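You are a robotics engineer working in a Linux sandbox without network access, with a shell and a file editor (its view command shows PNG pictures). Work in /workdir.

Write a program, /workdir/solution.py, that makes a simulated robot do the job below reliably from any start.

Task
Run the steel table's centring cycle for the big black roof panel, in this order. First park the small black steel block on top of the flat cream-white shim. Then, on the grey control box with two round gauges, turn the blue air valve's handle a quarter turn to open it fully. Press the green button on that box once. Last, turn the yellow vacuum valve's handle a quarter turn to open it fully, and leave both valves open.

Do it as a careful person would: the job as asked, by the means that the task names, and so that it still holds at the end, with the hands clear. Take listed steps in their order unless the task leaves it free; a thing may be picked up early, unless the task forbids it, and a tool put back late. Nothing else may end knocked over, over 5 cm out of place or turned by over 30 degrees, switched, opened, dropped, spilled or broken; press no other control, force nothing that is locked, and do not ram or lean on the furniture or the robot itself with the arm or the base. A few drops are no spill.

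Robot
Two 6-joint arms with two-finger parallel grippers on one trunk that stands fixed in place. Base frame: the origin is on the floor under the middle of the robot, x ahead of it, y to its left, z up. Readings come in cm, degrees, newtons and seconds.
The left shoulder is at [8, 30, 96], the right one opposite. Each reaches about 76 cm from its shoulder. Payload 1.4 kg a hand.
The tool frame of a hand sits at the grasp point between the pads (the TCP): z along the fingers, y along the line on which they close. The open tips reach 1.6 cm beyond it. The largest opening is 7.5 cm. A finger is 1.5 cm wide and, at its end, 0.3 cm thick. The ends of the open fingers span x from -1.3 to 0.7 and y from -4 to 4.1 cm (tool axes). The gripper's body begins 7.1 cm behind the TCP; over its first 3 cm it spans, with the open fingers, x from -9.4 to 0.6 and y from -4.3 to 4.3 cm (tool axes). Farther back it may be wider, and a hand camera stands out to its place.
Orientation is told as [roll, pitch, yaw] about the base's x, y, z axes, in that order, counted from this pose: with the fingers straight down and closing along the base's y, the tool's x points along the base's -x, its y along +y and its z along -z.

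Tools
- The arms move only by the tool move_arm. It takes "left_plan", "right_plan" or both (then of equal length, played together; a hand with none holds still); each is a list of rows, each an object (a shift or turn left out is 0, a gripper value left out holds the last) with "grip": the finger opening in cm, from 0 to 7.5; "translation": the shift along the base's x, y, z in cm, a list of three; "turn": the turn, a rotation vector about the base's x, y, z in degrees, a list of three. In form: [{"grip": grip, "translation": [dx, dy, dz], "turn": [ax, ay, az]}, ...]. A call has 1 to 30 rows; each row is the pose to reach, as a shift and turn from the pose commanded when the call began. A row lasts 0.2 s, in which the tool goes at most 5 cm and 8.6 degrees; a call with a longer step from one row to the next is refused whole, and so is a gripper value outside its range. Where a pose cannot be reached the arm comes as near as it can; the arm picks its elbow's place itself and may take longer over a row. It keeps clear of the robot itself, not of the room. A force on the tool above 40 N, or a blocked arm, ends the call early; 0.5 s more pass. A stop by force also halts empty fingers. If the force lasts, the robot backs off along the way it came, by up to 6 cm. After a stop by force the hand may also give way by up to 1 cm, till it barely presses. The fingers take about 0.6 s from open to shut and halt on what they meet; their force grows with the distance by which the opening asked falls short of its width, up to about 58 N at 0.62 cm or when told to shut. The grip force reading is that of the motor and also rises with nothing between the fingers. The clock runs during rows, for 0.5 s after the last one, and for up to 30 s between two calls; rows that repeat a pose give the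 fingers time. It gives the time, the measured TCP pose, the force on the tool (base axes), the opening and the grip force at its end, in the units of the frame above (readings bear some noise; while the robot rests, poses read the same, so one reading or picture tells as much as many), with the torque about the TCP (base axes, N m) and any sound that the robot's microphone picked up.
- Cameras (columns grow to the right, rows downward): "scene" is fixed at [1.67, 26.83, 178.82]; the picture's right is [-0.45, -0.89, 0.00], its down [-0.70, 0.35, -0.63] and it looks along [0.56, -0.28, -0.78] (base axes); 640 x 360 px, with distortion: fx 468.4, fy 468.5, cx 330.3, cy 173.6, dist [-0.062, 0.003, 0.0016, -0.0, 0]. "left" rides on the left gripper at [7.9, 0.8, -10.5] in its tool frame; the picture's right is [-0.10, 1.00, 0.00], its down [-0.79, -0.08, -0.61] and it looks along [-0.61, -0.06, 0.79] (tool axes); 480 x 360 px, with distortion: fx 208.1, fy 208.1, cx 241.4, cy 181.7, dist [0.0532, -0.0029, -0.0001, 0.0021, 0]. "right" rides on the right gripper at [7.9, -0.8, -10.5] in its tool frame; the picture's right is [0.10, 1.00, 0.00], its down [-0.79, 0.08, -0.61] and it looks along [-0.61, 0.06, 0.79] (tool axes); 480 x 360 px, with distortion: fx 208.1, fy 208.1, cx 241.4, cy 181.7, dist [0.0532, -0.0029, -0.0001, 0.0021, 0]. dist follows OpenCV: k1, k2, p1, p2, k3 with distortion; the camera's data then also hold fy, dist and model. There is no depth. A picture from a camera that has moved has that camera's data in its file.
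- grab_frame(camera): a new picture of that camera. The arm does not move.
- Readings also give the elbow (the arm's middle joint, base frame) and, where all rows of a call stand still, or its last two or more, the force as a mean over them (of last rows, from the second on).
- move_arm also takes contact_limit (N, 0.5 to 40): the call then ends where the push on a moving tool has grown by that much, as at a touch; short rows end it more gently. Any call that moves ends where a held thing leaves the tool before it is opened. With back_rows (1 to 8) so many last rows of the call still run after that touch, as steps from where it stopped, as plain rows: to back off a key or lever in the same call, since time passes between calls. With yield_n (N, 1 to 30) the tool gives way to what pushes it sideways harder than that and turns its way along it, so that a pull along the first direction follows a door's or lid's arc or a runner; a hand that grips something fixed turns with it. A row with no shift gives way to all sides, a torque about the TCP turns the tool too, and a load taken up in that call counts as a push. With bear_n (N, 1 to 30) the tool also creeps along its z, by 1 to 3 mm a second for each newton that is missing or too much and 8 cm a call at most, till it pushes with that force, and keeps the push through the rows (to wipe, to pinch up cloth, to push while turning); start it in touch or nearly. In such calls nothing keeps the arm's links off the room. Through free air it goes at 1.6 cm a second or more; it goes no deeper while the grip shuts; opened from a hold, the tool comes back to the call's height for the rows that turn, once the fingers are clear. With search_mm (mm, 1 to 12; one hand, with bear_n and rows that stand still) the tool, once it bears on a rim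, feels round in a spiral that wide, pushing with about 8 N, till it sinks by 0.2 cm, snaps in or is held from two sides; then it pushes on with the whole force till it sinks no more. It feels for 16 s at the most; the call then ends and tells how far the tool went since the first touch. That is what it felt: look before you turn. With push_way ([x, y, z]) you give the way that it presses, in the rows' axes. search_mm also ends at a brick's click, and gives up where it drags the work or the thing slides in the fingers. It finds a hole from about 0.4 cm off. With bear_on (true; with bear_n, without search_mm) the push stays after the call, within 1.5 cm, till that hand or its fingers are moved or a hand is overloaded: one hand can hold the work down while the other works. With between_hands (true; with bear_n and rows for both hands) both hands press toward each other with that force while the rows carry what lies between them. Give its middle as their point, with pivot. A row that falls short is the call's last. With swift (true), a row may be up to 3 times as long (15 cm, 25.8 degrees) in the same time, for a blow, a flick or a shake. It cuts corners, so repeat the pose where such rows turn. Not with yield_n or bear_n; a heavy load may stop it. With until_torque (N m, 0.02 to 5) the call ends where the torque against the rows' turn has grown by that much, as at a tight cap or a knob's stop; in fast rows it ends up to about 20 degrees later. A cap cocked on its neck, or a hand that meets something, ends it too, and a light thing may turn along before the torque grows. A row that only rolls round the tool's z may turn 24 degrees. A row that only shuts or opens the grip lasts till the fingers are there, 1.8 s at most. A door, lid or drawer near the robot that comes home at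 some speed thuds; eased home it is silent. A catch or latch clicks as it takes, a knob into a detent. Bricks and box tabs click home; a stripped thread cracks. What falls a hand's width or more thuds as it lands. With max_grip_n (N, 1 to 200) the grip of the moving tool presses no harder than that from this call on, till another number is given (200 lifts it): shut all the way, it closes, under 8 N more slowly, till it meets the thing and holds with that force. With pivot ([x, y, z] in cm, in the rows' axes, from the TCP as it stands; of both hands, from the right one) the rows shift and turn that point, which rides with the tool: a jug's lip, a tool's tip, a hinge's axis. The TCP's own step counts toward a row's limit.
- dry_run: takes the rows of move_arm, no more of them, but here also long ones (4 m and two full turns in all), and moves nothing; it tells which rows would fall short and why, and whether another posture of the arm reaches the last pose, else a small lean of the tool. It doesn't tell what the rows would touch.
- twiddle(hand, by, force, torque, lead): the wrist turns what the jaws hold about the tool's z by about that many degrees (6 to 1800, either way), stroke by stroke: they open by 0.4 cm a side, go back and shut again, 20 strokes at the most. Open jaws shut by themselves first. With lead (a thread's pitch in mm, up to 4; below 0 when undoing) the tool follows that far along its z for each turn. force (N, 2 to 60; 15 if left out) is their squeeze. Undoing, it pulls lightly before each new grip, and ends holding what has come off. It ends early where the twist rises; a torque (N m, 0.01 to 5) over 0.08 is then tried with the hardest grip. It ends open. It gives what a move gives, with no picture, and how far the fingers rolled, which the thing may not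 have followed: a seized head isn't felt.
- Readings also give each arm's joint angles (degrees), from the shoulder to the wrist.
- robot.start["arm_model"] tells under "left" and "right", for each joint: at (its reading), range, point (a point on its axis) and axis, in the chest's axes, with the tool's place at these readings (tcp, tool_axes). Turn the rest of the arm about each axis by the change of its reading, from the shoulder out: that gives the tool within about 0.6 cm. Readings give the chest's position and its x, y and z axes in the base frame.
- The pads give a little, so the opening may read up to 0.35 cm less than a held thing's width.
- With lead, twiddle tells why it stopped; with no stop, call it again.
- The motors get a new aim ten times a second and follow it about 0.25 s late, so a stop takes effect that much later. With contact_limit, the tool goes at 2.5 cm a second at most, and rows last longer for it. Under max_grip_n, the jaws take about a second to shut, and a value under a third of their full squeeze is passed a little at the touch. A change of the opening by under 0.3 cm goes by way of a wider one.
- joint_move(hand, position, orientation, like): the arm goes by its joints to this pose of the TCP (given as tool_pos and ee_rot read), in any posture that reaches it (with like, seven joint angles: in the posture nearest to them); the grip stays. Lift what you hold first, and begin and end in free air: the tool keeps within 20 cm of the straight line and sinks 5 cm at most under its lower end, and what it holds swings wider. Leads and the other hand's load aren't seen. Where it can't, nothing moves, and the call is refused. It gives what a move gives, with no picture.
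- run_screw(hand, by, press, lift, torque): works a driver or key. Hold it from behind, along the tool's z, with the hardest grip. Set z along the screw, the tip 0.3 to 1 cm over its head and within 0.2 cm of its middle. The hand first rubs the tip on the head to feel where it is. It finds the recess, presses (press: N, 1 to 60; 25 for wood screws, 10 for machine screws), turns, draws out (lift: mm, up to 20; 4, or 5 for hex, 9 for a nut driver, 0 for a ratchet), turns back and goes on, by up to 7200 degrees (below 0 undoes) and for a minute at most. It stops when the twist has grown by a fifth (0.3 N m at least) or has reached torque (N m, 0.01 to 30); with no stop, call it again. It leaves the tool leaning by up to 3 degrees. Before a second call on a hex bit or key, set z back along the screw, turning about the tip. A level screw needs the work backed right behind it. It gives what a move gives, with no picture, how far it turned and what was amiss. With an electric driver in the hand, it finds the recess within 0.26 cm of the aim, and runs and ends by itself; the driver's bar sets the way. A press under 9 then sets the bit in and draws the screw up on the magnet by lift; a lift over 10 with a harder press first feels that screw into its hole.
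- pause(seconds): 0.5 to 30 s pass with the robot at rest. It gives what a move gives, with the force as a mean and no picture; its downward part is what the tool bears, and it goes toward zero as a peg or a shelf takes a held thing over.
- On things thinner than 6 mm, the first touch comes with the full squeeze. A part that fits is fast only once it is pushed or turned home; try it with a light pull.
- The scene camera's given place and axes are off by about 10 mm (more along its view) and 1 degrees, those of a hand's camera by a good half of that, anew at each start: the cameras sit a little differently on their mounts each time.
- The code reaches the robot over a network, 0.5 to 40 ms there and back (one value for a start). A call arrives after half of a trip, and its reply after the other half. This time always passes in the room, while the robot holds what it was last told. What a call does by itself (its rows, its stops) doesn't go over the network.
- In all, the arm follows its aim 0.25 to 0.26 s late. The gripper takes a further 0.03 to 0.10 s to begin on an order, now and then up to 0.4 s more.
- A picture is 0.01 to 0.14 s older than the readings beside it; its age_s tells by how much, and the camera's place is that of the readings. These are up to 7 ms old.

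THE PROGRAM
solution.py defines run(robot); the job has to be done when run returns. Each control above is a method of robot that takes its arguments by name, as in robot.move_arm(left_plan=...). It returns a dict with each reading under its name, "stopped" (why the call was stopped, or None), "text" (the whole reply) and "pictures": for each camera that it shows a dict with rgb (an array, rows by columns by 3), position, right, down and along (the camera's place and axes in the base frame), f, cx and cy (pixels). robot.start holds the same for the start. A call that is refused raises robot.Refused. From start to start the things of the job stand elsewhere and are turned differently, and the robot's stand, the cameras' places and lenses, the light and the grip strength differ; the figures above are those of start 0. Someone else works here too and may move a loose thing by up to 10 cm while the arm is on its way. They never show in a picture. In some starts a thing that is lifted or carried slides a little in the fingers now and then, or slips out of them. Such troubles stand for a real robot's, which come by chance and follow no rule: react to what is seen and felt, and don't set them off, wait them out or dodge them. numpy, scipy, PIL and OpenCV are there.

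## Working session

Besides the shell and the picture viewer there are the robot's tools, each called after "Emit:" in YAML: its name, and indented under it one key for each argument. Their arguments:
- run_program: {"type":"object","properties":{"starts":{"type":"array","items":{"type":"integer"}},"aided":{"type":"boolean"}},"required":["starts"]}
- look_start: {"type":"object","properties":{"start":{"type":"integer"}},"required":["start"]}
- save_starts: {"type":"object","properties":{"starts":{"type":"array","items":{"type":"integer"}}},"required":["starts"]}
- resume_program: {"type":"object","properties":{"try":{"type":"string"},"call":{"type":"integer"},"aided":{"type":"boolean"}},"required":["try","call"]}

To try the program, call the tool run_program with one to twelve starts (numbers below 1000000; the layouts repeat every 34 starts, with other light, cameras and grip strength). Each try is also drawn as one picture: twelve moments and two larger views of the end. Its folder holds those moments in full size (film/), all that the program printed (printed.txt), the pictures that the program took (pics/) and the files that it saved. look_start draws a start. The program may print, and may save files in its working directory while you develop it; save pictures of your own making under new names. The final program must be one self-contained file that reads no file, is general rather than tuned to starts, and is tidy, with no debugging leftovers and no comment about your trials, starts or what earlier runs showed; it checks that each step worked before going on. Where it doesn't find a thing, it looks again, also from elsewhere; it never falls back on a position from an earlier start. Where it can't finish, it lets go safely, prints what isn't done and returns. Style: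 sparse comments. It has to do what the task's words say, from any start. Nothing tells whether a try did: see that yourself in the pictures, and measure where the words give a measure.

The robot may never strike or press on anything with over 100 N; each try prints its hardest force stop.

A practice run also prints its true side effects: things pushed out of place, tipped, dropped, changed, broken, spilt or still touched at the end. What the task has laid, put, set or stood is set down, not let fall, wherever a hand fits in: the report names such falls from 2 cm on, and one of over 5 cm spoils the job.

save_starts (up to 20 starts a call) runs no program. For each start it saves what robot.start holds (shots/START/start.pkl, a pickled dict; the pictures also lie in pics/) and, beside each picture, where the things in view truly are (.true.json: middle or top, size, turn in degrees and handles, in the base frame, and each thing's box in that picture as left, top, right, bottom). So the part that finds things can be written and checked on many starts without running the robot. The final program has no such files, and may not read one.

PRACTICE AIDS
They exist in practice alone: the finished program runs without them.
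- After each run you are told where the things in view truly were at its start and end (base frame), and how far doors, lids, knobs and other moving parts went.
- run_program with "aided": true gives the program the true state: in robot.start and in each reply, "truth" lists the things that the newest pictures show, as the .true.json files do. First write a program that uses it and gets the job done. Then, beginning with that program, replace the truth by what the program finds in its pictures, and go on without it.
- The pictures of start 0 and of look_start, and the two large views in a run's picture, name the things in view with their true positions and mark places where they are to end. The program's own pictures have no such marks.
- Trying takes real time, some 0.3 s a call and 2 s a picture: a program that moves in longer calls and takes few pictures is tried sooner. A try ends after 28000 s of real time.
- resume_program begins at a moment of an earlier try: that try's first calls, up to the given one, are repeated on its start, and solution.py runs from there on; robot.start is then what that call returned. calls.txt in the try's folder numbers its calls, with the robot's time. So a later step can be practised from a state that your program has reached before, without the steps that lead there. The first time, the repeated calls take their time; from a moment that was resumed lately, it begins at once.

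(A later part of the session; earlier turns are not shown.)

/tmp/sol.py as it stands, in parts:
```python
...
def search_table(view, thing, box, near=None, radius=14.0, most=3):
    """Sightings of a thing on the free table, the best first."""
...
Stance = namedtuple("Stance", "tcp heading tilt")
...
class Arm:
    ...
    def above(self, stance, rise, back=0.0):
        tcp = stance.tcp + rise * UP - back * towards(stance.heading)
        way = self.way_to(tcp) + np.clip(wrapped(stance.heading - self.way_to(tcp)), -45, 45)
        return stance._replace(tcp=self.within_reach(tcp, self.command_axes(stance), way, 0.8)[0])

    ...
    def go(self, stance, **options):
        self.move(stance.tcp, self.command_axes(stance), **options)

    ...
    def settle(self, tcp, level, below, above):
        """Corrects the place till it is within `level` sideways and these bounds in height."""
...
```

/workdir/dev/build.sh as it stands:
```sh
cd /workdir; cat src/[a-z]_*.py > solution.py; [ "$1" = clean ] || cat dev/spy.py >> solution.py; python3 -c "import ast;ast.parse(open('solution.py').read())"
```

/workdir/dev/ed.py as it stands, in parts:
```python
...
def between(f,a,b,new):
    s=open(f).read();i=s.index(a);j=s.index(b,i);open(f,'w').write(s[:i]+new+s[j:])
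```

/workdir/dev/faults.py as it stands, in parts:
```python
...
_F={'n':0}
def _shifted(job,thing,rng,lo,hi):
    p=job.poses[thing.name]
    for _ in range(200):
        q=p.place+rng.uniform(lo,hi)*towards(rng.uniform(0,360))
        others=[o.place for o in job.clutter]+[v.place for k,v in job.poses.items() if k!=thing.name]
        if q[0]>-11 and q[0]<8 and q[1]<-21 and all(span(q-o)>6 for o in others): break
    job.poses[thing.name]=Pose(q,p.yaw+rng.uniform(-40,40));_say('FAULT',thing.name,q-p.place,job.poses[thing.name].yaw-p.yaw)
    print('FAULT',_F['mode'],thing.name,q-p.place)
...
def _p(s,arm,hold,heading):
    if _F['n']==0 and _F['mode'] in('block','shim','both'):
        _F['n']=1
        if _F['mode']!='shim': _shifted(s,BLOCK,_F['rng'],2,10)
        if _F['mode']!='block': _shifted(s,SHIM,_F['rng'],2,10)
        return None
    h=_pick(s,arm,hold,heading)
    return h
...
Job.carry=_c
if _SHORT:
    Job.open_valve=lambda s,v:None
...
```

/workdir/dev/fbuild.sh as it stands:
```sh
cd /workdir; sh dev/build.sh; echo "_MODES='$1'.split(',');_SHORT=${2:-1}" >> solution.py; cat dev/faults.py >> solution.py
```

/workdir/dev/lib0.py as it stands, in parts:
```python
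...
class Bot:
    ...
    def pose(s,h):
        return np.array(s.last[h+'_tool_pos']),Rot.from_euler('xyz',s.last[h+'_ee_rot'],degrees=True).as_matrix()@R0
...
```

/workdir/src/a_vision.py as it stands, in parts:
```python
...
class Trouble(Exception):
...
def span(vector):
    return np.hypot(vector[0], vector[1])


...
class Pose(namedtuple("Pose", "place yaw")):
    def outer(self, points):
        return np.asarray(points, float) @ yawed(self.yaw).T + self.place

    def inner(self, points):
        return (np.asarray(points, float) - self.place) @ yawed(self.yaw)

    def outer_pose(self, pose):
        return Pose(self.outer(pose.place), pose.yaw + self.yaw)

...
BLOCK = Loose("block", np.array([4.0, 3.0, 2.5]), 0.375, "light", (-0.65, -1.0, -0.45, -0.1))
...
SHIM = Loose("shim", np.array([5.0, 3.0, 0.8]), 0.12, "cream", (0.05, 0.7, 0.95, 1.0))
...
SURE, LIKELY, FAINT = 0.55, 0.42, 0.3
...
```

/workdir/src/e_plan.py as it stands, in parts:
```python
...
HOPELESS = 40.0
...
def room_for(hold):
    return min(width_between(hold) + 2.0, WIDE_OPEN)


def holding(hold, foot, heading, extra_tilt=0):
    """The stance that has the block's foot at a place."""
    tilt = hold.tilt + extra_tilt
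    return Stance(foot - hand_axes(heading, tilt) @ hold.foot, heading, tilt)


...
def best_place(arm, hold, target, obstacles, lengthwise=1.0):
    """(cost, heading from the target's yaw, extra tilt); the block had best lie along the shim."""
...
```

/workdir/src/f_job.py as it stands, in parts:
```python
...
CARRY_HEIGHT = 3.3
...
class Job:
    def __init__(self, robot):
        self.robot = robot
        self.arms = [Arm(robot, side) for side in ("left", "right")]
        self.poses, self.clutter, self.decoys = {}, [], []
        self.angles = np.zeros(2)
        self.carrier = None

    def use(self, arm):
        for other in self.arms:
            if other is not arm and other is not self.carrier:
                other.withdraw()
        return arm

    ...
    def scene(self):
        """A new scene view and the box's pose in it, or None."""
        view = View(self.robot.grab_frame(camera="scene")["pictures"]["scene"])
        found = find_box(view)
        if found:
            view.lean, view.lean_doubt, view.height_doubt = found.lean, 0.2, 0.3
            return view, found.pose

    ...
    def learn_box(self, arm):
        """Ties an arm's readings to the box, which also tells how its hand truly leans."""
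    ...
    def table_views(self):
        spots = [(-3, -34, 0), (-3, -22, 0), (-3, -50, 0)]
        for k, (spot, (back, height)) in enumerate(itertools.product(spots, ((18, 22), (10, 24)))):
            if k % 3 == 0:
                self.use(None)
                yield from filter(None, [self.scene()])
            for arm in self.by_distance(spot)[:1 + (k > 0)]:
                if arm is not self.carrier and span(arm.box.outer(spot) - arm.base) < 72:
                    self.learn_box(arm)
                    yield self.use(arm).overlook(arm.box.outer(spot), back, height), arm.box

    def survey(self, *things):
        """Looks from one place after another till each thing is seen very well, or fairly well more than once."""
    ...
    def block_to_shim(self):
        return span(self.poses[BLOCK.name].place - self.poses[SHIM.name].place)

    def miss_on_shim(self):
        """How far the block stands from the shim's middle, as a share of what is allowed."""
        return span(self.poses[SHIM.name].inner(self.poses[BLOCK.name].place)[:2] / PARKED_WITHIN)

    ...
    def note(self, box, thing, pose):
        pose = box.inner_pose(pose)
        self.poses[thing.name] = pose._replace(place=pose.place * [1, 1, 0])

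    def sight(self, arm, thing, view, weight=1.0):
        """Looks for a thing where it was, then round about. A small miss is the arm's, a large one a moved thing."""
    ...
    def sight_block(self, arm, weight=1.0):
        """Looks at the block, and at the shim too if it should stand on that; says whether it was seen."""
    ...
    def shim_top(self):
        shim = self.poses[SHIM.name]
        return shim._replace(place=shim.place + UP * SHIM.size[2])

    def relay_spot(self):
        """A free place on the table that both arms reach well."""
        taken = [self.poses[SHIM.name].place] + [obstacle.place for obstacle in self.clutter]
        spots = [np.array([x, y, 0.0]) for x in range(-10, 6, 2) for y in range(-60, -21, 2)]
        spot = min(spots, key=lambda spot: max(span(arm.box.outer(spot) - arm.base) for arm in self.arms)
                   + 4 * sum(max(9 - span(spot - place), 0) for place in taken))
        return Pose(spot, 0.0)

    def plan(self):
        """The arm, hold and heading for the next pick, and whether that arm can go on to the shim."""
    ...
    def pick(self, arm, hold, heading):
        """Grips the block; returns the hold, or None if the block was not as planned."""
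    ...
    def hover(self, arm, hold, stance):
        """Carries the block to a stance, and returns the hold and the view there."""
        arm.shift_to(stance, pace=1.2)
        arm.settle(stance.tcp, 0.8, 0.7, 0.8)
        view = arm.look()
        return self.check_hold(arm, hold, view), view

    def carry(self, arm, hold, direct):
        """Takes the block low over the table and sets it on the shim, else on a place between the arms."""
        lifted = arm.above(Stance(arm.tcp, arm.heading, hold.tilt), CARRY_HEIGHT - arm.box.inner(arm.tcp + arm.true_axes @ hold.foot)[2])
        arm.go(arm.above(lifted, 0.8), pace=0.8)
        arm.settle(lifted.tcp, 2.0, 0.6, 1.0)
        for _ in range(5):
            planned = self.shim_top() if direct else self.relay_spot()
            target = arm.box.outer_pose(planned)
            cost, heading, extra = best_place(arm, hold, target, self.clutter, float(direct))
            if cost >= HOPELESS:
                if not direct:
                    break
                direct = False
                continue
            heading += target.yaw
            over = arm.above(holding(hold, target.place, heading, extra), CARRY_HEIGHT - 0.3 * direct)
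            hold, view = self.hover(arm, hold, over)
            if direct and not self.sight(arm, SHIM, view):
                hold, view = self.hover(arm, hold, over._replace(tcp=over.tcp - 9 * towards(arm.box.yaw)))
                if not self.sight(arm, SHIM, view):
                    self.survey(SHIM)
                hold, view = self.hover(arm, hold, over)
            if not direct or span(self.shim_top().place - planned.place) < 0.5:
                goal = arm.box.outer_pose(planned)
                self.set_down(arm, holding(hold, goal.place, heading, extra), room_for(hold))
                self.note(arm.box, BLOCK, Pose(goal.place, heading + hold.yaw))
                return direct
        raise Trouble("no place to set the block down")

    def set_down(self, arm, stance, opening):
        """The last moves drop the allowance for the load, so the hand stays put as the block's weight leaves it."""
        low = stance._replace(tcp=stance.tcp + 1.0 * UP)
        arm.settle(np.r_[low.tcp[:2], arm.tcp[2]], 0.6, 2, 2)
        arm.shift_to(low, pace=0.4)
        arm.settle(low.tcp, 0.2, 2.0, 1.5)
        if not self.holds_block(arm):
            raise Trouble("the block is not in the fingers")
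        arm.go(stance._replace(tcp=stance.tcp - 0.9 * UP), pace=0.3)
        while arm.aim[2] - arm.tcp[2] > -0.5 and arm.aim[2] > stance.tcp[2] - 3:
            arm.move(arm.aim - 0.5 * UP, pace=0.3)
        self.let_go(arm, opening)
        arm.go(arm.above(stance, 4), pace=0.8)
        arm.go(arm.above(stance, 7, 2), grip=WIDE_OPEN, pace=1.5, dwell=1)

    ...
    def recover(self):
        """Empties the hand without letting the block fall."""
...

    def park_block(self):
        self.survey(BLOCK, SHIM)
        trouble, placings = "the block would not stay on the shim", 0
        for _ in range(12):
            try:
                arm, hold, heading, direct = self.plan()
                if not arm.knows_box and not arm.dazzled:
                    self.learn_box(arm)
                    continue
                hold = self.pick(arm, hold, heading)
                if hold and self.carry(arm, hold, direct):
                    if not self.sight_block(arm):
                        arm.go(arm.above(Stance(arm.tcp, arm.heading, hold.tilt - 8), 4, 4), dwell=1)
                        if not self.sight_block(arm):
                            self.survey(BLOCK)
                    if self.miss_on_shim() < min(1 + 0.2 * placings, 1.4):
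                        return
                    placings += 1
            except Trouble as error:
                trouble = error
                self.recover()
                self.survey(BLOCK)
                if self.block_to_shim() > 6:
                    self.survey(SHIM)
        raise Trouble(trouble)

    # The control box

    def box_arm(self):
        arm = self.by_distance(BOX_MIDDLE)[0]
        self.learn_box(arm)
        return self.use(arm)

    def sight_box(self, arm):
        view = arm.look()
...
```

Emit:
run_program:
  starts: [70,71,72,73,74,75,76,77]
  aided: true

```text
start 70: the program ran to its end; ended at 136 s after 42 calls; force stops 0; side effects: none; picture: runs/018_start70/film.png
truly, at the start (base frame, cm): setting block middle [61.3, -3.9, 91.2], turned -164.0 degrees; nylon shim middle [54.0, -8.8, 90.4], turned 124.0 degrees; air valve middle [58.6, 23.5, 98.7], turned to 0.0 degrees (shut 0.0, open 90.0); green centre button middle [49.5, 25.0, 96.9], slid to -0.0 (shut 0.0, open 0.4); vacuum valve middle [58.6, 14.0, 98.7], turned to 0.0 degrees (shut 0.0, open 90.0); red release button middle [49.5, 20.0, 96.9], slid to -0.0 (shut 0.0, open 0.4); white feed button middle [49.5, 15.0, 96.9], slid to -0.0 (shut 0.0, open 0.4); brass air union middle [71.7, -8.0, 90.9], turned 0.0 degrees; centring pusher middle [79.7, -32.3, 94.3], slid to 0.0 (shut 0.0, open 4.5)
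truly, at the end (base frame, cm): setting block middle [54.0, -8.8, 92.0], turned 170.0 degrees; nylon shim middle [54.1, -8.8, 90.4], turned 123.0 degrees; air valve middle [58.6, 23.5, 98.7], turned to 0.0 degrees (shut 0.0, open 90.0); green centre button middle [49.5, 25.0, 96.9], slid to -0.0 (shut 0.0, open 0.4); vacuum valve middle [58.6, 14.0, 98.7], turned to 0.0 degrees (shut 0.0, open 90.0); red release button middle [49.5, 20.0, 96.9], slid to -0.0 (shut 0.0, open 0.4); white feed button middle [49.5, 15.0, 96.9], slid to -0.0 (shut 0.0, open 0.4)
truly, parts that move: air valve turns from 0 (shut) to 90 (open) degrees: 0 at the start, 0 to 0 on the way, 0 at the end; green centre button slides from 0 (shut) to 4 (open) mm: -0 at the start, -0 to -0 on the way, -0 at the end; vacuum valve turns from 0 (shut) to 90 (open) degrees: 0 at the start, 0 to 0 on the way, 0 at the end; red release button slides from 0 (shut) to 4 (open) mm: -0 at the start, -0 to -0 on the way, -0 at the end; white feed button slides from 0 (shut) to 4 (open) mm: -0 at the start, -0 to -0 on the way, -0 at the end; centring pusher slides from 0 (shut) to 45 (open) mm: 0 at the start, 0 to 0 on the way, 0 at the end; gauge needle turns from 0 (shut) to 270 (open) degrees: 0 at the start, 0 to 0 on the way, 0 at the end; gauge needle turns from 0 (shut) to 270 (open) degrees: 0 at the start, 0 to 0 on the way, 0 at the end
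mode late
FAULT slip 0.97 0.0
Done: the block is on the shim, the green button was pressed and both valves are open.

start 71: the program ran to its end; ended at 370 s after 97 calls; force stops 0; side effects: shim on the floor; setting block on the floor; shim was pushed out of place; setting block was dropped, not set down; picture: runs/018_start71/film.png
truly, at the start (base frame, cm): setting block middle [59.6, -20.0, 91.2], turned 79.0 degrees; nylon shim middle [47.8, -5.8, 90.4], turned 27.0 degrees; air valve middle [58.6, 23.5, 98.7], turned to 0.0 degrees (shut 0.0, open 90.0); green centre button middle [49.5, 25.0, 96.9], slid to -0.0 (shut 0.0, open 0.4); vacuum valve middle [58.6, 14.0, 98.7], turned to 0.0 degrees (shut 0.0, open 90.0); red release button middle [49.5, 20.0, 96.9], slid to -0.0 (shut 0.0, open 0.4); white feed button middle [49.5, 15.0, 96.9], slid to -0.0 (shut 0.0, open 0.4); brass air union middle [62.0, -14.8, 90.9], turned 0.0 degrees; centring pusher middle [79.7, -32.3, 94.3], slid to 0.0 (shut 0.0, open 4.5)
truly, at the end (base frame, cm): air valve middle [58.6, 23.5, 98.7], turned to 0.0 degrees (shut 0.0, open 90.0); green centre button middle [49.5, 25.0, 96.9], slid to -0.0 (shut 0.0, open 0.4); vacuum valve middle [58.6, 14.0, 98.7], turned to 0.0 degrees (shut 0.0, open 90.0); red release button middle [49.5, 20.0, 96.9], slid to -0.0 (shut 0.0, open 0.4); white feed button middle [49.5, 15.0, 96.9], slid to -0.0 (shut 0.0, open 0.4); gauge needle middle [67.4, 24.6, 98.0], turned to 0.0 degrees (shut 0.0, open 270.0); brass air union middle [62.0, -14.8, 90.9], turned 0.0 degrees; gauge needle middle [67.4, 13.6, 98.0], turned to 0.0 degrees (shut 0.0, open 270.0)
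truly, parts that move: air valve turns from 0 (shut) to 90 (open) degrees: 0 at the start, 0 to 0 on the way, 0 at the end; green centre button slides from 0 (shut) to 4 (open) mm: -0 at the start, -0 to -0 on the way, -0 at the end; vacuum valve turns from 0 (shut) to 90 (open) degrees: 0 at the start, 0 to 0 on the way, 0 at the end; red release button slides from 0 (shut) to 4 (open) mm: -0 at the start, -0 to -0 on the way, -0 at the end; white feed button slides from 0 (shut) to 4 (open) mm: -0 at the start, -0 to -0 on the way, -0 at the end; centring pusher slides from 0 (shut) to 45 (open) mm: 0 at the start, 0 to 0 on the way, 0 at the end; gauge needle turns from 0 (shut) to 270 (open) degrees: 0 at the start, 0 to 0 on the way, 0 at the end; gauge needle turns from 0 (shut) to 270 (open) degrees: 0 at the start, 0 to 0 on the way, 0 at the end
mode late
FAULT slip 0.88 0.0
Not done (shim not found): park the block on the shim; open the air valve; press the green button; open the vacuum valve

start 72: the program ran to its end; ended at 139 s after 46 calls; force stops 0; side effects: union was pushed out of place; picture: runs/018_start72/film.png
truly, at the start (base frame, cm): setting block middle [53.1, -22.6, 91.2], turned -53.0 degrees; nylon shim middle [58.5, -3.1, 90.4], turned -114.0 degrees; air valve middle [58.6, 23.5, 98.7], turned to 0.0 degrees (shut 0.0, open 90.0); green centre button middle [49.5, 25.0, 96.9], slid to -0.0 (shut 0.0, open 0.4); vacuum valve middle [58.6, 14.0, 98.7], turned to 0.0 degrees (shut 0.0, open 90.0); red release button middle [49.5, 20.0, 96.9], slid to -0.0 (shut 0.0, open 0.4); white feed button middle [49.5, 15.0, 96.9], slid to -0.0 (shut 0.0, open 0.4); brass air union middle [62.0, -12.8, 90.9],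 turned 0.0 degrees; centring pusher middle [79.7, -32.3, 94.3], slid to 0.0 (shut 0.0, open 4.5)
truly, at the end (base frame, cm): setting block middle [58.6, -3.0, 92.0], turned 97.0 degrees; nylon shim middle [58.5, -3.1, 90.4], turned -114.0 degrees; air valve middle [58.6, 23.5, 98.7], turned to 0.0 degrees (shut 0.0, open 90.0); green centre button middle [49.5, 25.0, 96.9], slid to -0.0 (shut 0.0, open 0.4); vacuum valve middle [58.6, 14.0, 98.7], turned to 0.0 degrees (shut 0.0, open 90.0); red release button middle [49.5, 20.0, 96.9], slid to -0.0 (shut 0.0, open 0.4); white feed button middle [49.5, 15.0, 96.9], slid to -0.0 (shut 0.0, open 0.4); brass air union middle [64.6, -14.4, 90.9], turned 131.0 degrees
truly, parts that move: air valve turns from 0 (shut) to 90 (open) degrees: 0 at the start, 0 to 0 on the way, 0 at the end; green centre button slides from 0 (shut) to 4 (open) mm: -0 at the start, -0 to -0 on the way, -0 at the end; vacuum valve turns from 0 (shut) to 90 (open) degrees: 0 at the start, 0 to 0 on the way, 0 at the end; red release button slides from 0 (shut) to 4 (open) mm: -0 at the start, -0 to -0 on the way, -0 at the end; white feed button slides from 0 (shut) to 4 (open) mm: -0 at the start, -0 to -0 on the way, -0 at the end; centring pusher slides from 0 (shut) to 45 (open) mm: 0 at the start, 0 to 0 on the way, 0 at the end; gauge needle turns from 0 (shut) to 270 (open) degrees: 0 at the start, 0 to 0 on the way, 0 at the end
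mode late
FAULT slip 0.87 0.0
Done: the block is on the shim, the green button was pressed and both valves are open.

start 73: the program ran to its end; ended at 123 s after 52 calls; force stops 0; side effects: none; picture: runs/018_start73/film.png
truly, at the start (base frame, cm): setting block middle [54.4, -20.5, 91.2], turned 124.0 degrees; nylon shim middle [64.8, -6.7, 90.4], turned -175.0 degrees; air valve middle [58.6, 23.5, 98.7], turned to 0.0 degrees (shut 0.0, open 90.0); green centre button middle [49.5, 25.0, 96.9], slid to -0.0 (shut 0.0, open 0.4); vacuum valve middle [58.6, 14.0, 98.7], turned to 0.0 degrees (shut 0.0, open 90.0); red release button middle [49.5, 20.0, 96.9], slid to -0.0 (shut 0.0, open 0.4); brass air union middle [62.0, -23.6, 90.9], turned 0.0 degrees; white feed button middle [49.5, 15.0, 96.9], slid to -0.0 (shut 0.0, open 0.4); centring pusher middle [79.7, -32.3, 94.3], slid to 0.0 (shut 0.0, open 4.5)
truly, at the end (base frame, cm): setting block middle [65.1, -6.7, 92.0], turned 118.0 degrees; nylon shim middle [64.9, -6.7, 90.4], turned -175.0 degrees; air valve middle [58.6, 23.5, 98.7], turned to 0.0 degrees (shut 0.0, open 90.0); vacuum valve middle [58.6, 14.0, 98.7], turned to 0.0 degrees (shut 0.0, open 90.0); red release button middle [49.5, 20.0, 96.9], slid to -0.0 (shut 0.0, open 0.4); white feed button middle [49.5, 15.0, 96.9], slid to -0.0 (shut 0.0, open 0.4); brass air union middle [62.0, -23.6, 90.9], turned 0.0 degrees
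truly, parts that move: air valve turns from 0 (shut) to 90 (open) degrees: 0 at the start, 0 to 0 on the way, 0 at the end; green centre button slides from 0 (shut) to 4 (open) mm: -0 at the start, -0 to -0 on the way, -0 at the end; vacuum valve turns from 0 (shut) to 90 (open) degrees: 0 at the start, 0 to 0 on the way, 0 at the end; red release button slides from 0 (shut) to 4 (open) mm: -0 at the start, -0 to -0 on the way, -0 at the end; white feed button slides from 0 (shut) to 4 (open) mm: -0 at the start, -0 to -0 on the way, -0 at the end; centring pusher slides from 0 (shut) to 45 (open) mm: 0 at the start, 0 to 0 on the way, 0 at the end; gauge needle turns from 0 (shut) to 270 (open) degrees: 0 at the start, 0 to 0 on the way, 0 at the end; gauge needle turns from 0 (shut) to 270 (open) degrees: 0 at the start, 0 to 0 on the way, 0 at the end
mode relay
Done: the block is on the shim, the green button was pressed and both valves are open.

start 74: the program ran to its end; ended at 86 s after 28 calls; force stops 0; side effects: none; picture: runs/018_start74/film.png
truly, at the start (base frame, cm): setting block middle [54.8, -21.1, 91.2], turned 20.0 degrees; nylon shim middle [48.2, -24.2, 90.4], turned 67.0 degrees; air valve middle [58.6, 23.5, 98.7], turned to 0.0 degrees (shut 0.0, open 90.0); green centre button middle [49.5, 25.0, 96.9], slid to -0.0 (shut 0.0, open 0.4); vacuum valve middle [58.6, 14.0, 98.7], turned to 0.0 degrees (shut 0.0, open 90.0); red release button middle [49.5, 20.0, 96.9], slid to -0.0 (shut 0.0, open 0.4); brass air union middle [62.0, -23.8, 90.9], turned 0.0 degrees; white feed button middle [49.5, 15.0, 96.9], slid to -0.0 (shut 0.0, open 0.4); centring pusher middle [79.7, -32.3, 94.3], slid to 0.0 (shut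 0.0, open 4.5)
truly, at the end (base frame, cm): setting block middle [48.3, -24.3, 92.0], turned 42.0 degrees; nylon shim middle [48.3, -24.2, 90.4], turned 67.0 degrees; air valve middle [58.6, 23.5, 98.7], turned to 0.0 degrees (shut 0.0, open 90.0); vacuum valve middle [58.6, 14.0, 98.7], turned to 0.0 degrees (shut 0.0, open 90.0); red release button middle [49.5, 20.0, 96.9], slid to -0.0 (shut 0.0, open 0.4); white feed button middle [49.5, 15.0, 96.9], slid to -0.0 (shut 0.0, open 0.4); brass air union middle [62.0, -23.8, 90.9], turned 0.0 degrees
truly, parts that move: air valve turns from 0 (shut) to 90 (open) degrees: 0 at the start, 0 to 0 on the way, 0 at the end; green centre button slides from 0 (shut) to 4 (open) mm: -0 at the start, -0 to -0 on the way, -0 at the end; vacuum valve turns from 0 (shut) to 90 (open) degrees: 0 at the start, 0 to 0 on the way, 0 at the end; red release button slides from 0 (shut) to 4 (open) mm: -0 at the start, -0 to -0 on the way, -0 at the end; white feed button slides from 0 (shut) to 4 (open) mm: -0 at the start, -0 to -0 on the way, -0 at the end; centring pusher slides from 0 (shut) to 45 (open) mm: 0 at the start, 0 to 0 on the way, 0 at the end; gauge needle turns from 0 (shut) to 270 (open) degrees: 0 at the start, 0 to 0 on the way, 0 at the end
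mode slide
FAULT slide [-0.21 -0.   -0.76]
Done: the block is on the shim, the green button was pressed and both valves are open.

start 75: the program ran to its end; ended at 178 s after 60 calls; force stops 0; side effects: none; picture: runs/018_start75/film.png
truly, at the start (base frame, cm): setting block middle [63.1, -5.6, 91.2], turned -86.0 degrees; nylon shim middle [55.9, 2.0, 90.4], turned 28.0 degrees; air valve middle [58.6, 23.5, 98.7], turned to 0.0 degrees (shut 0.0, open 90.0); green centre button middle [49.5, 25.0, 96.9], slid to -0.0 (shut 0.0, open 0.4); vacuum valve middle [58.6, 14.0, 98.7], turned to 0.0 degrees (shut 0.0, open 90.0); red release button middle [49.5, 20.0, 96.9], slid to -0.0 (shut 0.0, open 0.4); white feed button middle [49.5, 15.0, 96.9], slid to -0.0 (shut 0.0, open 0.4); centring pusher middle [79.7, -32.3, 94.3], slid to 0.0 (shut 0.0, open 4.5)
truly, at the end (base frame, cm): setting block middle [56.0, 2.1, 92.0], turned -24.0 degrees; nylon shim middle [56.1, 2.0, 90.4], turned 29.0 degrees; air valve middle [58.6, 23.5, 98.7], turned to 0.0 degrees (shut 0.0, open 90.0); green centre button middle [49.5, 25.0, 96.9], slid to -0.0 (shut 0.0, open 0.4); vacuum valve middle [58.6, 14.0, 98.7], turned to 0.0 degrees (shut 0.0, open 90.0); red release button middle [49.5, 20.0, 96.9], slid to -0.0 (shut 0.0, open 0.4); white feed button middle [49.5, 15.0, 96.9], slid to -0.0 (shut 0.0, open 0.4); gauge needle middle [67.4, 13.6, 98.0], turned to 0.0 degrees (shut 0.0, open 270.0)
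truly, parts that move: air valve turns from 0 (shut) to 90 (open) degrees: 0 at the start, 0 to 0 on the way, 0 at the end; green centre button slides from 0 (shut) to 4 (open) mm: -0 at the start, -0 to -0 on the way, -0 at the end; vacuum valve turns from 0 (shut) to 90 (open) degrees: 0 at the start, 0 to 0 on the way, 0 at the end; red release button slides from 0 (shut) to 4 (open) mm: -0 at the start, -0 to -0 on the way, -0 at the end; white feed button slides from 0 (shut) to 4 (open) mm: -0 at the start, -0 to -0 on the way, -0 at the end; centring pusher slides from 0 (shut) to 45 (open) mm: 0 at the start, 0 to 0 on the way, 0 at the end; gauge needle turns from 0 (shut) to 270 (open) degrees: 0 at the start, 0 to 0 on the way, 0 at the end
mode late
FAULT slip 0.99 0.0
Done: the block is on the shim, the green button was pressed and both valves are open.

start 76: the program ran to its end; ended at 85 s after 27 calls; force stops 0; side effects: none; picture: runs/018_start76/film.png
truly, at the start (base frame, cm): setting block middle [54.8, 2.6, 91.2], turned -96.0 degrees; nylon shim middle [55.8, 10.0, 90.4], turned 66.0 degrees; air valve middle [63.6, 28.5, 98.7], turned to 0.0 degrees (shut 0.0, open 90.0); green centre button middle [54.5, 30.0, 96.9], slid to -0.0 (shut 0.0, open 0.4); vacuum valve middle [63.6, 19.0, 98.7], turned to 0.0 degrees (shut 0.0, open 90.0); red release button middle [54.5, 25.0, 96.9], slid to -0.0 (shut 0.0, open 0.4); white feed button middle [54.5, 20.0, 96.9], slid to -0.0 (shut 0.0, open 0.4)
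truly, at the end (base frame, cm): setting block middle [55.7, 10.0, 92.0], turned -118.0 degrees; nylon shim middle [55.9, 10.1, 90.4], turned 66.0 degrees; air valve middle [63.6, 28.5, 98.7], turned to 0.0 degrees (shut 0.0, open 90.0); green centre button middle [54.5, 30.0, 96.9], slid to -0.0 (shut 0.0, open 0.4); vacuum valve middle [63.6, 19.0, 98.7], turned to 0.0 degrees (shut 0.0, open 90.0); red release button middle [54.5, 25.0, 96.9], slid to -0.0 (shut 0.0, open 0.4); white feed button middle [54.5, 20.0, 96.9], slid to -0.0 (shut 0.0, open 0.4)
truly, parts that move: air valve turns from 0 (shut) to 90 (open) degrees: 0 at the start, 0 to 0 on the way, 0 at the end; green centre button slides from 0 (shut) to 4 (open) mm: -0 at the start, -0 to -0 on the way, -0 at the end; vacuum valve turns from 0 (shut) to 90 (open) degrees: 0 at the start, 0 to 0 on the way, 0 at the end; red release button slides from 0 (shut) to 4 (open) mm: -0 at the start, -0 to -0 on the way, -0 at the end; white feed button slides from 0 (shut) to 4 (open) mm: -0 at the start, -0 to -0 on the way, -0 at the end; centring pusher slides from 0 (shut) to 45 (open) mm: 0 at the start, 0 to 0 on the way, 0 at the end; gauge needle turns from 0 (shut) to 270 (open) degrees: 0 at the start, 0 to 0 on the way, 0 at the end
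mode slide
FAULT slide [-0.21 -0.    0.34]
Done: the block is on the shim, the green button was pressed and both valves are open.

start 77: the program ran to its end; ended at 158 s after 50 calls; force stops 0; side effects: none; picture: runs/018_start77/film.png
truly, at the start (base frame, cm): setting block middle [55.4, -16.0, 91.2], turned 160.0 degrees; nylon shim middle [56.8, -7.5, 90.4], turned -75.0 degrees; air valve middle [58.6, 23.5, 98.7], turned to 0.0 degrees (shut 0.0, open 90.0); green centre button middle [49.5, 25.0, 96.9], slid to -0.0 (shut 0.0, open 0.4); vacuum valve middle [58.6, 14.0, 98.7], turned to 0.0 degrees (shut 0.0, open 90.0); red release button middle [49.5, 20.0, 96.9], slid to -0.0 (shut 0.0, open 0.4); white feed button middle [49.5, 15.0, 96.9], slid to -0.0 (shut 0.0, open 0.4); brass air union middle [62.0, -16.8, 90.9], turned 0.0 degrees; centring pusher middle [79.7, -32.3, 94.3], slid to 0.0 (shut 0.0, open 4.5)
truly, at the end (base frame, cm): setting block middle [56.8, -7.6, 92.0], turned -125.0 degrees; nylon shim middle [57.0, -7.4, 90.4], turned -75.0 degrees; air valve middle [58.6, 23.5, 98.7], turned to 0.0 degrees (shut 0.0, open 90.0); green centre button middle [49.5, 25.0, 96.9], slid to -0.0 (shut 0.0, open 0.4); vacuum valve middle [58.6, 14.0, 98.7], turned to 0.0 degrees (shut 0.0, open 90.0); red release button middle [49.5, 20.0, 96.9], slid to -0.0 (shut 0.0, open 0.4); white feed button middle [49.5, 15.0, 96.9], slid to -0.0 (shut 0.0, open 0.4); brass air union middle [62.0, -16.8, 90.9], turned 0.0 degrees
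truly, parts that move: air valve turns from 0 (shut) to 90 (open) degrees: 0 at the start, 0 to 0 on the way, 0 at the end; green centre button slides from 0 (shut) to 4 (open) mm: -0 at the start, -0 to -0 on the way, -0 at the end; vacuum valve turns from 0 (shut) to 90 (open) degrees: 0 at the start, 0 to 0 on the way, 0 at the end; red release button slides from 0 (shut) to 4 (open) mm: -0 at the start, -0 to -0 on the way, -0 at the end; white feed button slides from 0 (shut) to 4 (open) mm: -0 at the start, -0 to -0 on the way, -0 at the end; centring pusher slides from 0 (shut) to 45 (open) mm: 0 at the start, 0 to 0 on the way, 0 at the end
mode slip
FAULT slip 0.1 0.0
Done: the block is on the shim, the green button was pressed and both valves are open.
```

```bash
cd /workdir; python3 dev/sum.py 018
```

```text
018_70 miss(0.1,0.1) z92.0 yaw47 lift4.0 tilt2 r0/44 r0/30 inspT(0.4,0.1),T(0.8,0.2),T(-0.1,0.1) B[.60 .56 .69 .65 .63 .80] S[.20 .42 .84 .56] push[] F18 ang0/0 !  carry slipped
018_71 miss(-1.6,12.0) z1.2 yaw3 lift4.5 tilt2 r90/30 r90/30 l0/40 l0/40 insp B[.73 .73 .65 .79 .75 .65 .79 .80] S[.11 .18] push[] F14 ang0/0 thud#16 thud#54 shim#16:15.1 !  carry slipped !  survey shim not found !  carry shim not found !  survey shim not found
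018_72 miss(-0.1,0.1) z92.0 yaw31 lift4.5 tilt180 r90/44 r90/44 inspT(0.2,-0.1) B[.78 .74 .62 .65 .66 .70 .69] S[.79 .56] push[] F11 ang0/0 union#19:3.1 !  carry slipped
018_73 miss(-0.2,0.0) z92.0 yaw-67 lift5.2 tilt5 r90/50 r90/47 r90/47 inspT(-0.3,0.0) B[.78 .74 .54 .75 .68 .60 .75 .63] S[.76 .53] push[] F13 ang0/0
018_74 miss(-0.1,-0.0) z92.0 yaw-25 lift3.2 tilt6 r0/30 r0/30 inspT(-0.1,-0.0) B[.67 .66 .49 .72] S[.74 .46] push[] F9 ang0/0
018_75 miss(-0.0,0.1) z92.0 yaw-53 lift3.5 tilt4 r90/47 r90/50 inspT(1.2,-0.1),T(1.3,-0.1),T(0.1,0.1) B[.54 .57 .60 .77 .81] S[.59 .63 .74 .60] push[] F15 ang0/0 !  carry slipped
018_76 miss(-0.2,0.1) z92.0 yaw-4 lift3.2 tilt3 r0/47 inspT(0.8,0.1) B[.62 .61 .71 .77] S[.70 .45] push[] F12 ang0/0
018_77 miss(0.1,-0.2) z92.0 yaw-50 lift4.3 tilt3 r0/35 r0/40 inspT(-0.0,0.1) B[.79 .78 .64 .81 .80 .66 .81] S[.66 .49] push[] F14 ang0/0 !  carry slipped
```

```bash
cd /workdir; for s in 71 72; do sed -e 's/  */ /g; s/\[ /[/g' runs/018_start$s/trace.txt | grep -v 'TRUTH \(green\|red\|white\|gauge\|air\|vac\|cent\)' | sed -n '/> carry/,/> survey/p' | head -24 | cut -c1-150; done
```

```text
> carry right 
 TRUTH setting block ([59.1, -20.3, 94.6], 79.0, 1)
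 #14 r t58 pos[59.57 -20.36 95.57] lag[0.43 0.08 0.75] rot[0.3 -1.8 -0. ] sl1.7 o3.94 F[-10.8, -1.5, -5.8] 
 TRUTH setting block ([49.8, -8.7, 94.0], 143.0, 1)
 #15 r t62 pos[49.82 -8.07 95.09] lag[0.11 0.39 1.63] rot[1.5 -1.9 0.9] sl6.6 o3.94 F[7.3, 1.7, -1.0] 
 TRUTH setting block ([49.9, -7.9, 91.2], 153.0, 0)
 TRUTH nylon shim ([39.1, 6.5, 0.4], 168.0, 0)
 #16 r t64 pos[49.88 -7.89 95.5 ] lag[0.05 0.21 1.22] rot[1.1 -1.5 0.4] sl6.6 o4.56 F[2.2, 0.1, -1.4] thud
 #17 r t65 pos[49.86 -7.84 95.63] lag[0.07 0.16 1.09] rot[0.9 -1.4 0.4] sl6.6 o0.0 F[0.0, -0.4, -1.1] 
! carry slipped
> recover
 #18 r t66 pos[49.91 -7.77 96.32] lag[0.02 0.09 0.8 ] rot[0.5 -1. 0.2] sl6.4 o4.56 F[-0.8, 0.1, -2.5] 
 #19 r t69 pos[49.99 -7.82 105.48] lag[-0.06 0.14 -0.48] rot[-0. 0.3 0.3] sl1.8 o4.56 F[2.4, 1.8, 1.7] 
< recover None
> survey block
> carry left 
 TRUTH setting block ([49.3, -7.4, 94.1], 153.0, 2)
 #32 l t110 pos[49.36 -8. 95.77] lag[0.49 -0.54 1.29] rot[-1.6 -1.6 0. ] sl2.9 o3.0 F[-6.2, 6.0, -5.1] 
 TRUTH setting block ([47.8, -6.3, 94.4], 170.0, 1)
 #33 l t112 pos[47.73 -6.85 96.02] lag[0.34 -0.17 2.03] rot[-2. -2.4 0.8] sl4.0 o3.0 F[4.1, -3.3, -0.2] 
 TRUTH setting block ([47.6, -6.1, 94.6], 170.0, 1)
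 #34 l t113 pos[47.53 -6.63 96.19] lag[0.54 -0.39 2.38] rot[-2.4 -2.9 0.8] sl3.7 o3.0 F[-2.5, 1.9, -5.0] 
 see 26 block [47.37 -6.62 94.2 ] -9.7 lean [3.17 2.93 3.21] [] 0.79
< hold [1.28 0. 1.8 ] -> [1.32 0. 1.64]
> carry right 
 TRUTH setting block ([52.3, -22.8, 93.0], -54.0, 4)
 #16 r t66 pos[52.59 -22.59 92.66] lag[0.86 0.09 2.18] rot[0.3 -3.7 0.1] sl10.9 o3.96 F[1.3, -0.5, -4.7] 
 TRUTH setting block ([52.4, -22.8, 93.9], -54.0, 4)
 #17 r t67 pos[52.73 -22.67 93.58] lag[0.72 0.17 2.1 ] rot[0.3 -3.7 0.2] sl10.5 o3.96 F[-0.5, -0.7, -4.3] 
 TRUTH setting block ([57.7, -5.7, 95.8], -78.0, 2)
 #18 r t70 pos[58.05 -5.96 95.36] lag[0.77 0.47 1.16] rot[0.9 -2.5 -0.6] sl3.5 o3.96 F[-1.2, -0.7, -3.5] 
 TRUTH setting block ([58.9, -11.7, 91.2], 91.0, 180)
 TRUTH brass air union ([64.6, -14.4, 90.9], 131.0, 60)
 #19 r t71 pos[58.64 -5.77 96.25] lag[0.18 0.28 0.27] rot[0.4 -0.9 -0.1] sl3.5 o4.55 F[-2.3, -0.8, -1.4] 
 #20 r t73 pos[58.8 -5.66 96.33] lag[0.02 0.17 0.19] rot[0.1 -0.4 -0.2] sl3.5 o0.0 F[0.6, 0.4, 0.0] 
! carry slipped
> recover
 #21 r t74 pos[58.8 -5.66 96.34] lag[0.02 0.17 0.58] rot[0.1 -0.4 -0.2] sl3.4 o4.48 F[-1.3, -1.3, -1.7] 
 #22 r t76 pos[56.91 -6.47 103.87] lag[-0.06 0.06 1.13] rot[0.5 -1. -0.3] sl1.1 o4.48 F[0.1, -0.7, -2.8] 
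< recover None
> survey block
> carry right 
 TRUTH setting block ([58.0, -12.0, 93.2], 91.0, 176)
 #34 r t118 pos[58.63 -12.39 92.9 ] lag[0.94 0.25 1.96] rot[1.2 -3.3 -0.3] sl4.5 o3.94 F[-6.8, -2.4, -5.0] 
 TRUTH setting block ([58.1, -12.0, 94.2], 91.0, 176)
 #35 r t119 pos[58.75 -12.33 93.91] lag[0.82 0.19 1.76] rot[1.1 -3.1 -0.2] sl4.1 o3.94 F[3.2, 1.3, -2.1] 
 TRUTH setting block ([58.7, -3.8, 95.4], 97.0, 180)
 #36 r t121 pos[59.39 -4. 95.12] lag[0.6 0.42 1.2 ] rot[1.1 -2.7 -0.1] sl1.9 o3.94 F[-3.0, -2.8, -3.1] 
```

View /workdir/runs/018_start71/film.png

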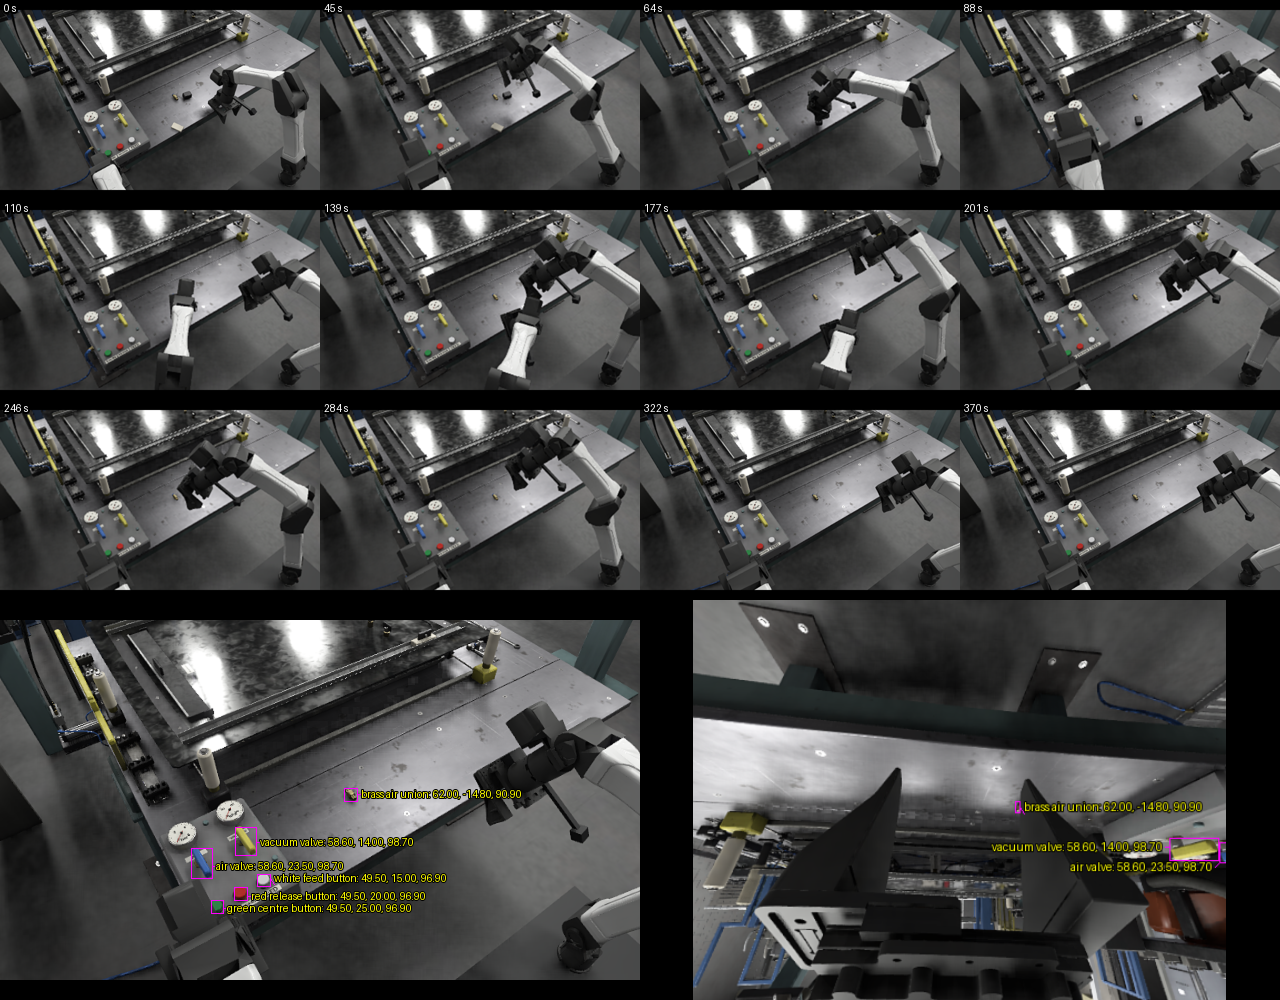

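```bash
cd /workdir; python3 - <<'E'
import glob,re
for f in sorted(glob.glob('runs/01[3-8]*')):
    t=open(f+'/trace.txt').read()
    for seg in re.findall(r'> carry.*?(?:> set_down.*?< set_down|! )',t,re.S)[:2]:
        z=None;o=[]
        for l in seg.split('\n'):
            m=re.search(r'TRUTH setting block \(\[(\S+), (\S+), (\S+)\]',l)
            if m: z=float(m[3])-91.25
            m=re.search(r'^   #.* sl(\S+)',l)
            if m and z is not None: o.append(f'{z:.1f}' + (f'(s{float(m[1]):.0f})' if z>4.2 or len(o)==0 else ''))
            if 'set_down' in l and '>' in l: o.append('|')
            if '< hold' in l: o.append('h')
        if z: print(f[5:].replace('start',''),*o)
E
```

```text
013_103 2.7(s5) 4.0 h | 2.2 0.8 0.8 0.8 0.8
013_105 3.3(s2) 2.8 3.5 h | 3.3 1.5 0.8 0.8 0.8 0.8
013_106 1.8(s11) 2.5 3.0 4.8(s1) 3.8 h | 0.8 0.8 0.8 0.8 0.8 0.8
013_107 1.7(s12) 2.5 3.0 4.5(s1) 3.5 h | 3.8 1.8 0.8 0.8 0.8 0.8
013_108 3.0(s5) 3.5 h | 1.8 0.8 0.8 0.8 0.8
013_109 1.3(s1) 2.5 3.8 4.2 h | 2.5 1.7 1.0 0.8 0.8 0.8
013_110 3.2(s2) 3.0 h | 3.0 0.8 0.8 0.8 0.8 0.8 0.8
013_111 2.8(s6) 3.8 h | 1.0 1.0 0.8 0.8 0.8
014_110 3.0(s2) 3.2 h | 3.2 0.8 0.8 0.8 0.8 0.8 0.8
014_113 3.0(s1) 2.7 3.0 h | 3.3 1.7 0.8 0.8 0.8 0.8
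014_114 2.0(s11) 2.8 4.3(s1) 3.7 h | 2.2 1.5 1.5 2.0 0.8 0.8 0.8 0.8
014_116 3.2(s2) 2.8 3.0 3.5 h | 4.5(s10) 2.5 0.8 0.8 0.8 0.8
014_117 3.2(s4) 2.2 2.8 h | 1.5 1.0 0.8 0.8 0.8
014_118 1.8(s16) 2.7 4.7(s2) 4.2(s3) h | 0.8 0.8 0.8 0.8 0.8 0.8
014_119 1.5(s9) 2.2 2.8 4.8(s2) 3.7 h | 3.7 1.8 0.8 0.8 0.8 0.8
014_120 3.3(s5) 3.0 h | 1.2 0.8 0.8 0.8 0.8
016_62 2.8(s14) 4.3(s6) h | 4.3(s6) 2.0 0.8 0.8 0.8 0.8
016_65 2.5(s12) 3.0 4.5(s6) 4.0 h | 3.8 2.0 1.2 0.8 0.8 0.8 0.8
016_96 2.8(s14) 4.3(s5) h | 1.3 0.8 0.8 0.8 0.8
016_99 2.3(s12) 3.0 4.3(s6) 4.3(s6) h | 1.5 0.8 0.8 0.8 0.8
017_34 3.3(s5) 3.8 h 2.5 3.2 h | 1.8 0.8 0.8 0.8 0.8
017_59 1.5(s11) 2.5 3.0 4.2 2.5 h 2.2 3.2 h | 1.3 1.0 0.8 0.8 0.8
017_60 3.0(s8) 3.8 h 3.0 h 3.8 h 3.7 h | 2.0 0.8 0.8 0.8 0.8
017_61 2.2(s6) 3.0 4.0 h 3.2 h | 1.2 0.8 0.8 0.8 0.8
017_63 2.7(s6) 3.8 h 2.7 h 3.8 h 3.5 h | 2.0 1.8 0.8 0.8 0.8 0.8
017_63 3.7(s3) 2.8 3.0 h | 1.8 0.0 0.0 -0.0 -0.0 -0.0
017_66 2.2(s14) 2.8 4.0 h | 4.0 0.8 0.8 0.8 0.8 0.8
017_67 2.2(s15) 3.0 4.0 h | 4.0 4.0 1.2 0.8 0.8 0.8 0.8
017_69 2.5(s3) 3.0 h 4.8(s1) 4.0 h | 1.2 0.8 0.8 0.8 0.8
018_70 2.8(s2) 3.0 0.8 0.8
018_70 3.0(s4) 4.0 h | 1.0 0.8 0.8 0.8 0.8
018_71 3.3(s2) 2.8 -0.0 -0.0
018_71 2.8(s3) 3.2 3.3 h 4.5(s9) h 4.5(s6) 4.5(s1) 4.5(s2) 4.5(s2) 4.5(s2) 4.5(s2) 4.5(s1)
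018_72 1.8(s11) 2.7 4.5(s4) -0.0 -0.0
018_72 2.0(s4) 3.0 4.2 h | 4.2(s2) 1.5 0.8 0.8 0.8 0.8
018_73 1.8(s12) 2.3 3.0 4.2(s9) 4.0 3.2 h | 0.8 0.0 -0.0 -0.0 -0.0
018_73 1.2(s9) 2.2 2.7 5.2(s1) 3.2 h | 3.2 1.2 0.8 0.8 0.8 0.8
018_74 3.2(s5) 3.2 h | 1.2 1.2 1.3 1.0 0.8 0.8 0.8
018_75 2.2(s1) 3.5 3.2 0.8 0.8
018_75 2.8(s2) 2.2 2.8 3.2 h | 2.2 0.8 0.8 0.8 0.8
018_76 3.0(s2) 3.2 h | 3.2 0.8 0.8 0.8 0.8 0.8
018_77 3.2(s5) 2.0 -0.0 -0.0
018_77 2.2(s7) 3.2 4.3(s2) h | 3.0 1.3 0.8 0.8 0.8 0.8
```

```bash
cd /workdir; python3 - <<'E'
import sys;sys.path[:0]=['dev']; from ed import *
between(F,'''    def carry(self, arm, hold, direct):''','''    def set_down(''','''    def carry(self, arm, hold, direct):
        """Takes the block low over the table and sets it on the shim, else on a place between the arms."""
        origin = Stance(arm.tcp, arm.heading, hold.tilt)
        lifted = arm.above(origin, CARRY_HEIGHT - arm.box.inner(arm.tcp + arm.true_axes @ hold.foot)[2])
        arm.go(arm.above(lifted, 0.8), pace=0.8)
        arm.settle(lifted.tcp, 2.0, 0.6, 1.0)
        for _ in range(4):
            planned = self.shim_top() if direct else self.relay_spot()
            target = arm.box.outer_pose(planned)
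            cost, heading, extra = best_place(arm, hold, target, self.clutter, float(direct))
            if cost >= HOPELESS:
                break
            heading += target.yaw
            over = arm.above(holding(hold, target.place, heading, extra), CARRY_HEIGHT - 0.3 * direct)
            hold, view = self.hover(arm, hold, over)
            if direct and not self.sight(arm, SHIM, view) and not self.shim_confirmed:
                break
            if not direct or span(self.shim_top().place - planned.place) < 0.5:
                goal = arm.box.outer_pose(planned)
                self.set_down(arm, holding(hold, goal.place, heading, extra), room_for(hold))
                self.note(arm.box, BLOCK, Pose(goal.place, heading + hold.yaw))
                return direct
        self.hover(arm, hold, lifted)
        self.set_down(arm, origin, room_for(hold))
        raise Trouble("the shim was lost from sight or reach")

''')
between(F,'''    def park_block(self):''','''    # The control box''','''    def find_again(self):
        self.survey(BLOCK)
        if self.block_to_shim() > 4.5:
            before = self.poses[SHIM.name]
            self.survey(SHIM)
            self.shim_confirmed = span(self.poses[SHIM.name].place - before.place) < 2

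    def is_parked(self, arm, hold, leeway):
        """Checks from the hand that the block stands on the shim, and from above that no bare shim lies elsewhere."""
        if not self.sight_block(arm):
            arm.go(arm.above(Stance(arm.tcp, arm.heading, hold.tilt - 8), 4, 4), dwell=1)
            if not self.sight_block(arm):
                self.survey(BLOCK)
        if self.miss_on_shim() > leeway:
            return False
        self.use(None)
        for view, box in filter(None, [self.scene()]):
            for found in search_table(view, SHIM, box):
                if found.support > SURE and span(box.inner(found.pose.place) - self.poses[BLOCK.name].place) > 4.5:
                    self.note(box, SHIM, found.pose)
                    return False
        return True

    def park_block(self):
        self.survey(BLOCK, SHIM)
        trouble, placings = "the block would not stay on the shim", 0
        for _ in range(12):
            try:
                arm, hold, heading, direct = self.plan()
                if not arm.knows_box and not arm.dazzled:
                    self.learn_box(arm)
                    continue
                hold = self.pick(arm, hold, heading)
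                if hold and self.carry(arm, hold, direct):
                    if self.is_parked(arm, hold, min(1 + 0.2 * placings, 1.4)):
                        return
                    placings += 1
            except Trouble as error:
                trouble = error
                self.recover()
                self.find_again()
        raise Trouble(trouble)

''')
sub(F,'''        self.carrier = None

    def use''','''        self.carrier, self.shim_confirmed = None, False

    def use''')
sub(F,"if other is not arm and other is not self.carrier:","if other is not arm:")
sub(F,"if arm is not self.carrier and span(arm.box.outer(spot)","if span(arm.box.outer(spot)")
sub('dev/faults.py',"_shifted(s,SHIM,_F['rng'],2,10)","_shifted(s,SHIM,_F['rng'],6,10)")
sub('dev/faults.py',"_shifted(s,BLOCK,_F['rng'],2,10)","_shifted(s,BLOCK,_F['rng'],6,10)")
sub('dev/faults.py',"if _SHORT:","""_sight=Job.sight
def _s(s,arm,thing,view,weight=1.0):
    if _F['mode']=='blind' and thing is SHIM: return None
    return _sight(s,arm,thing,view,weight)
Job.sight=_s
if _SHORT:""")
E
sh dev/fbuild.sh shim,both,shim,blind,block
```

```text
(no output)
```

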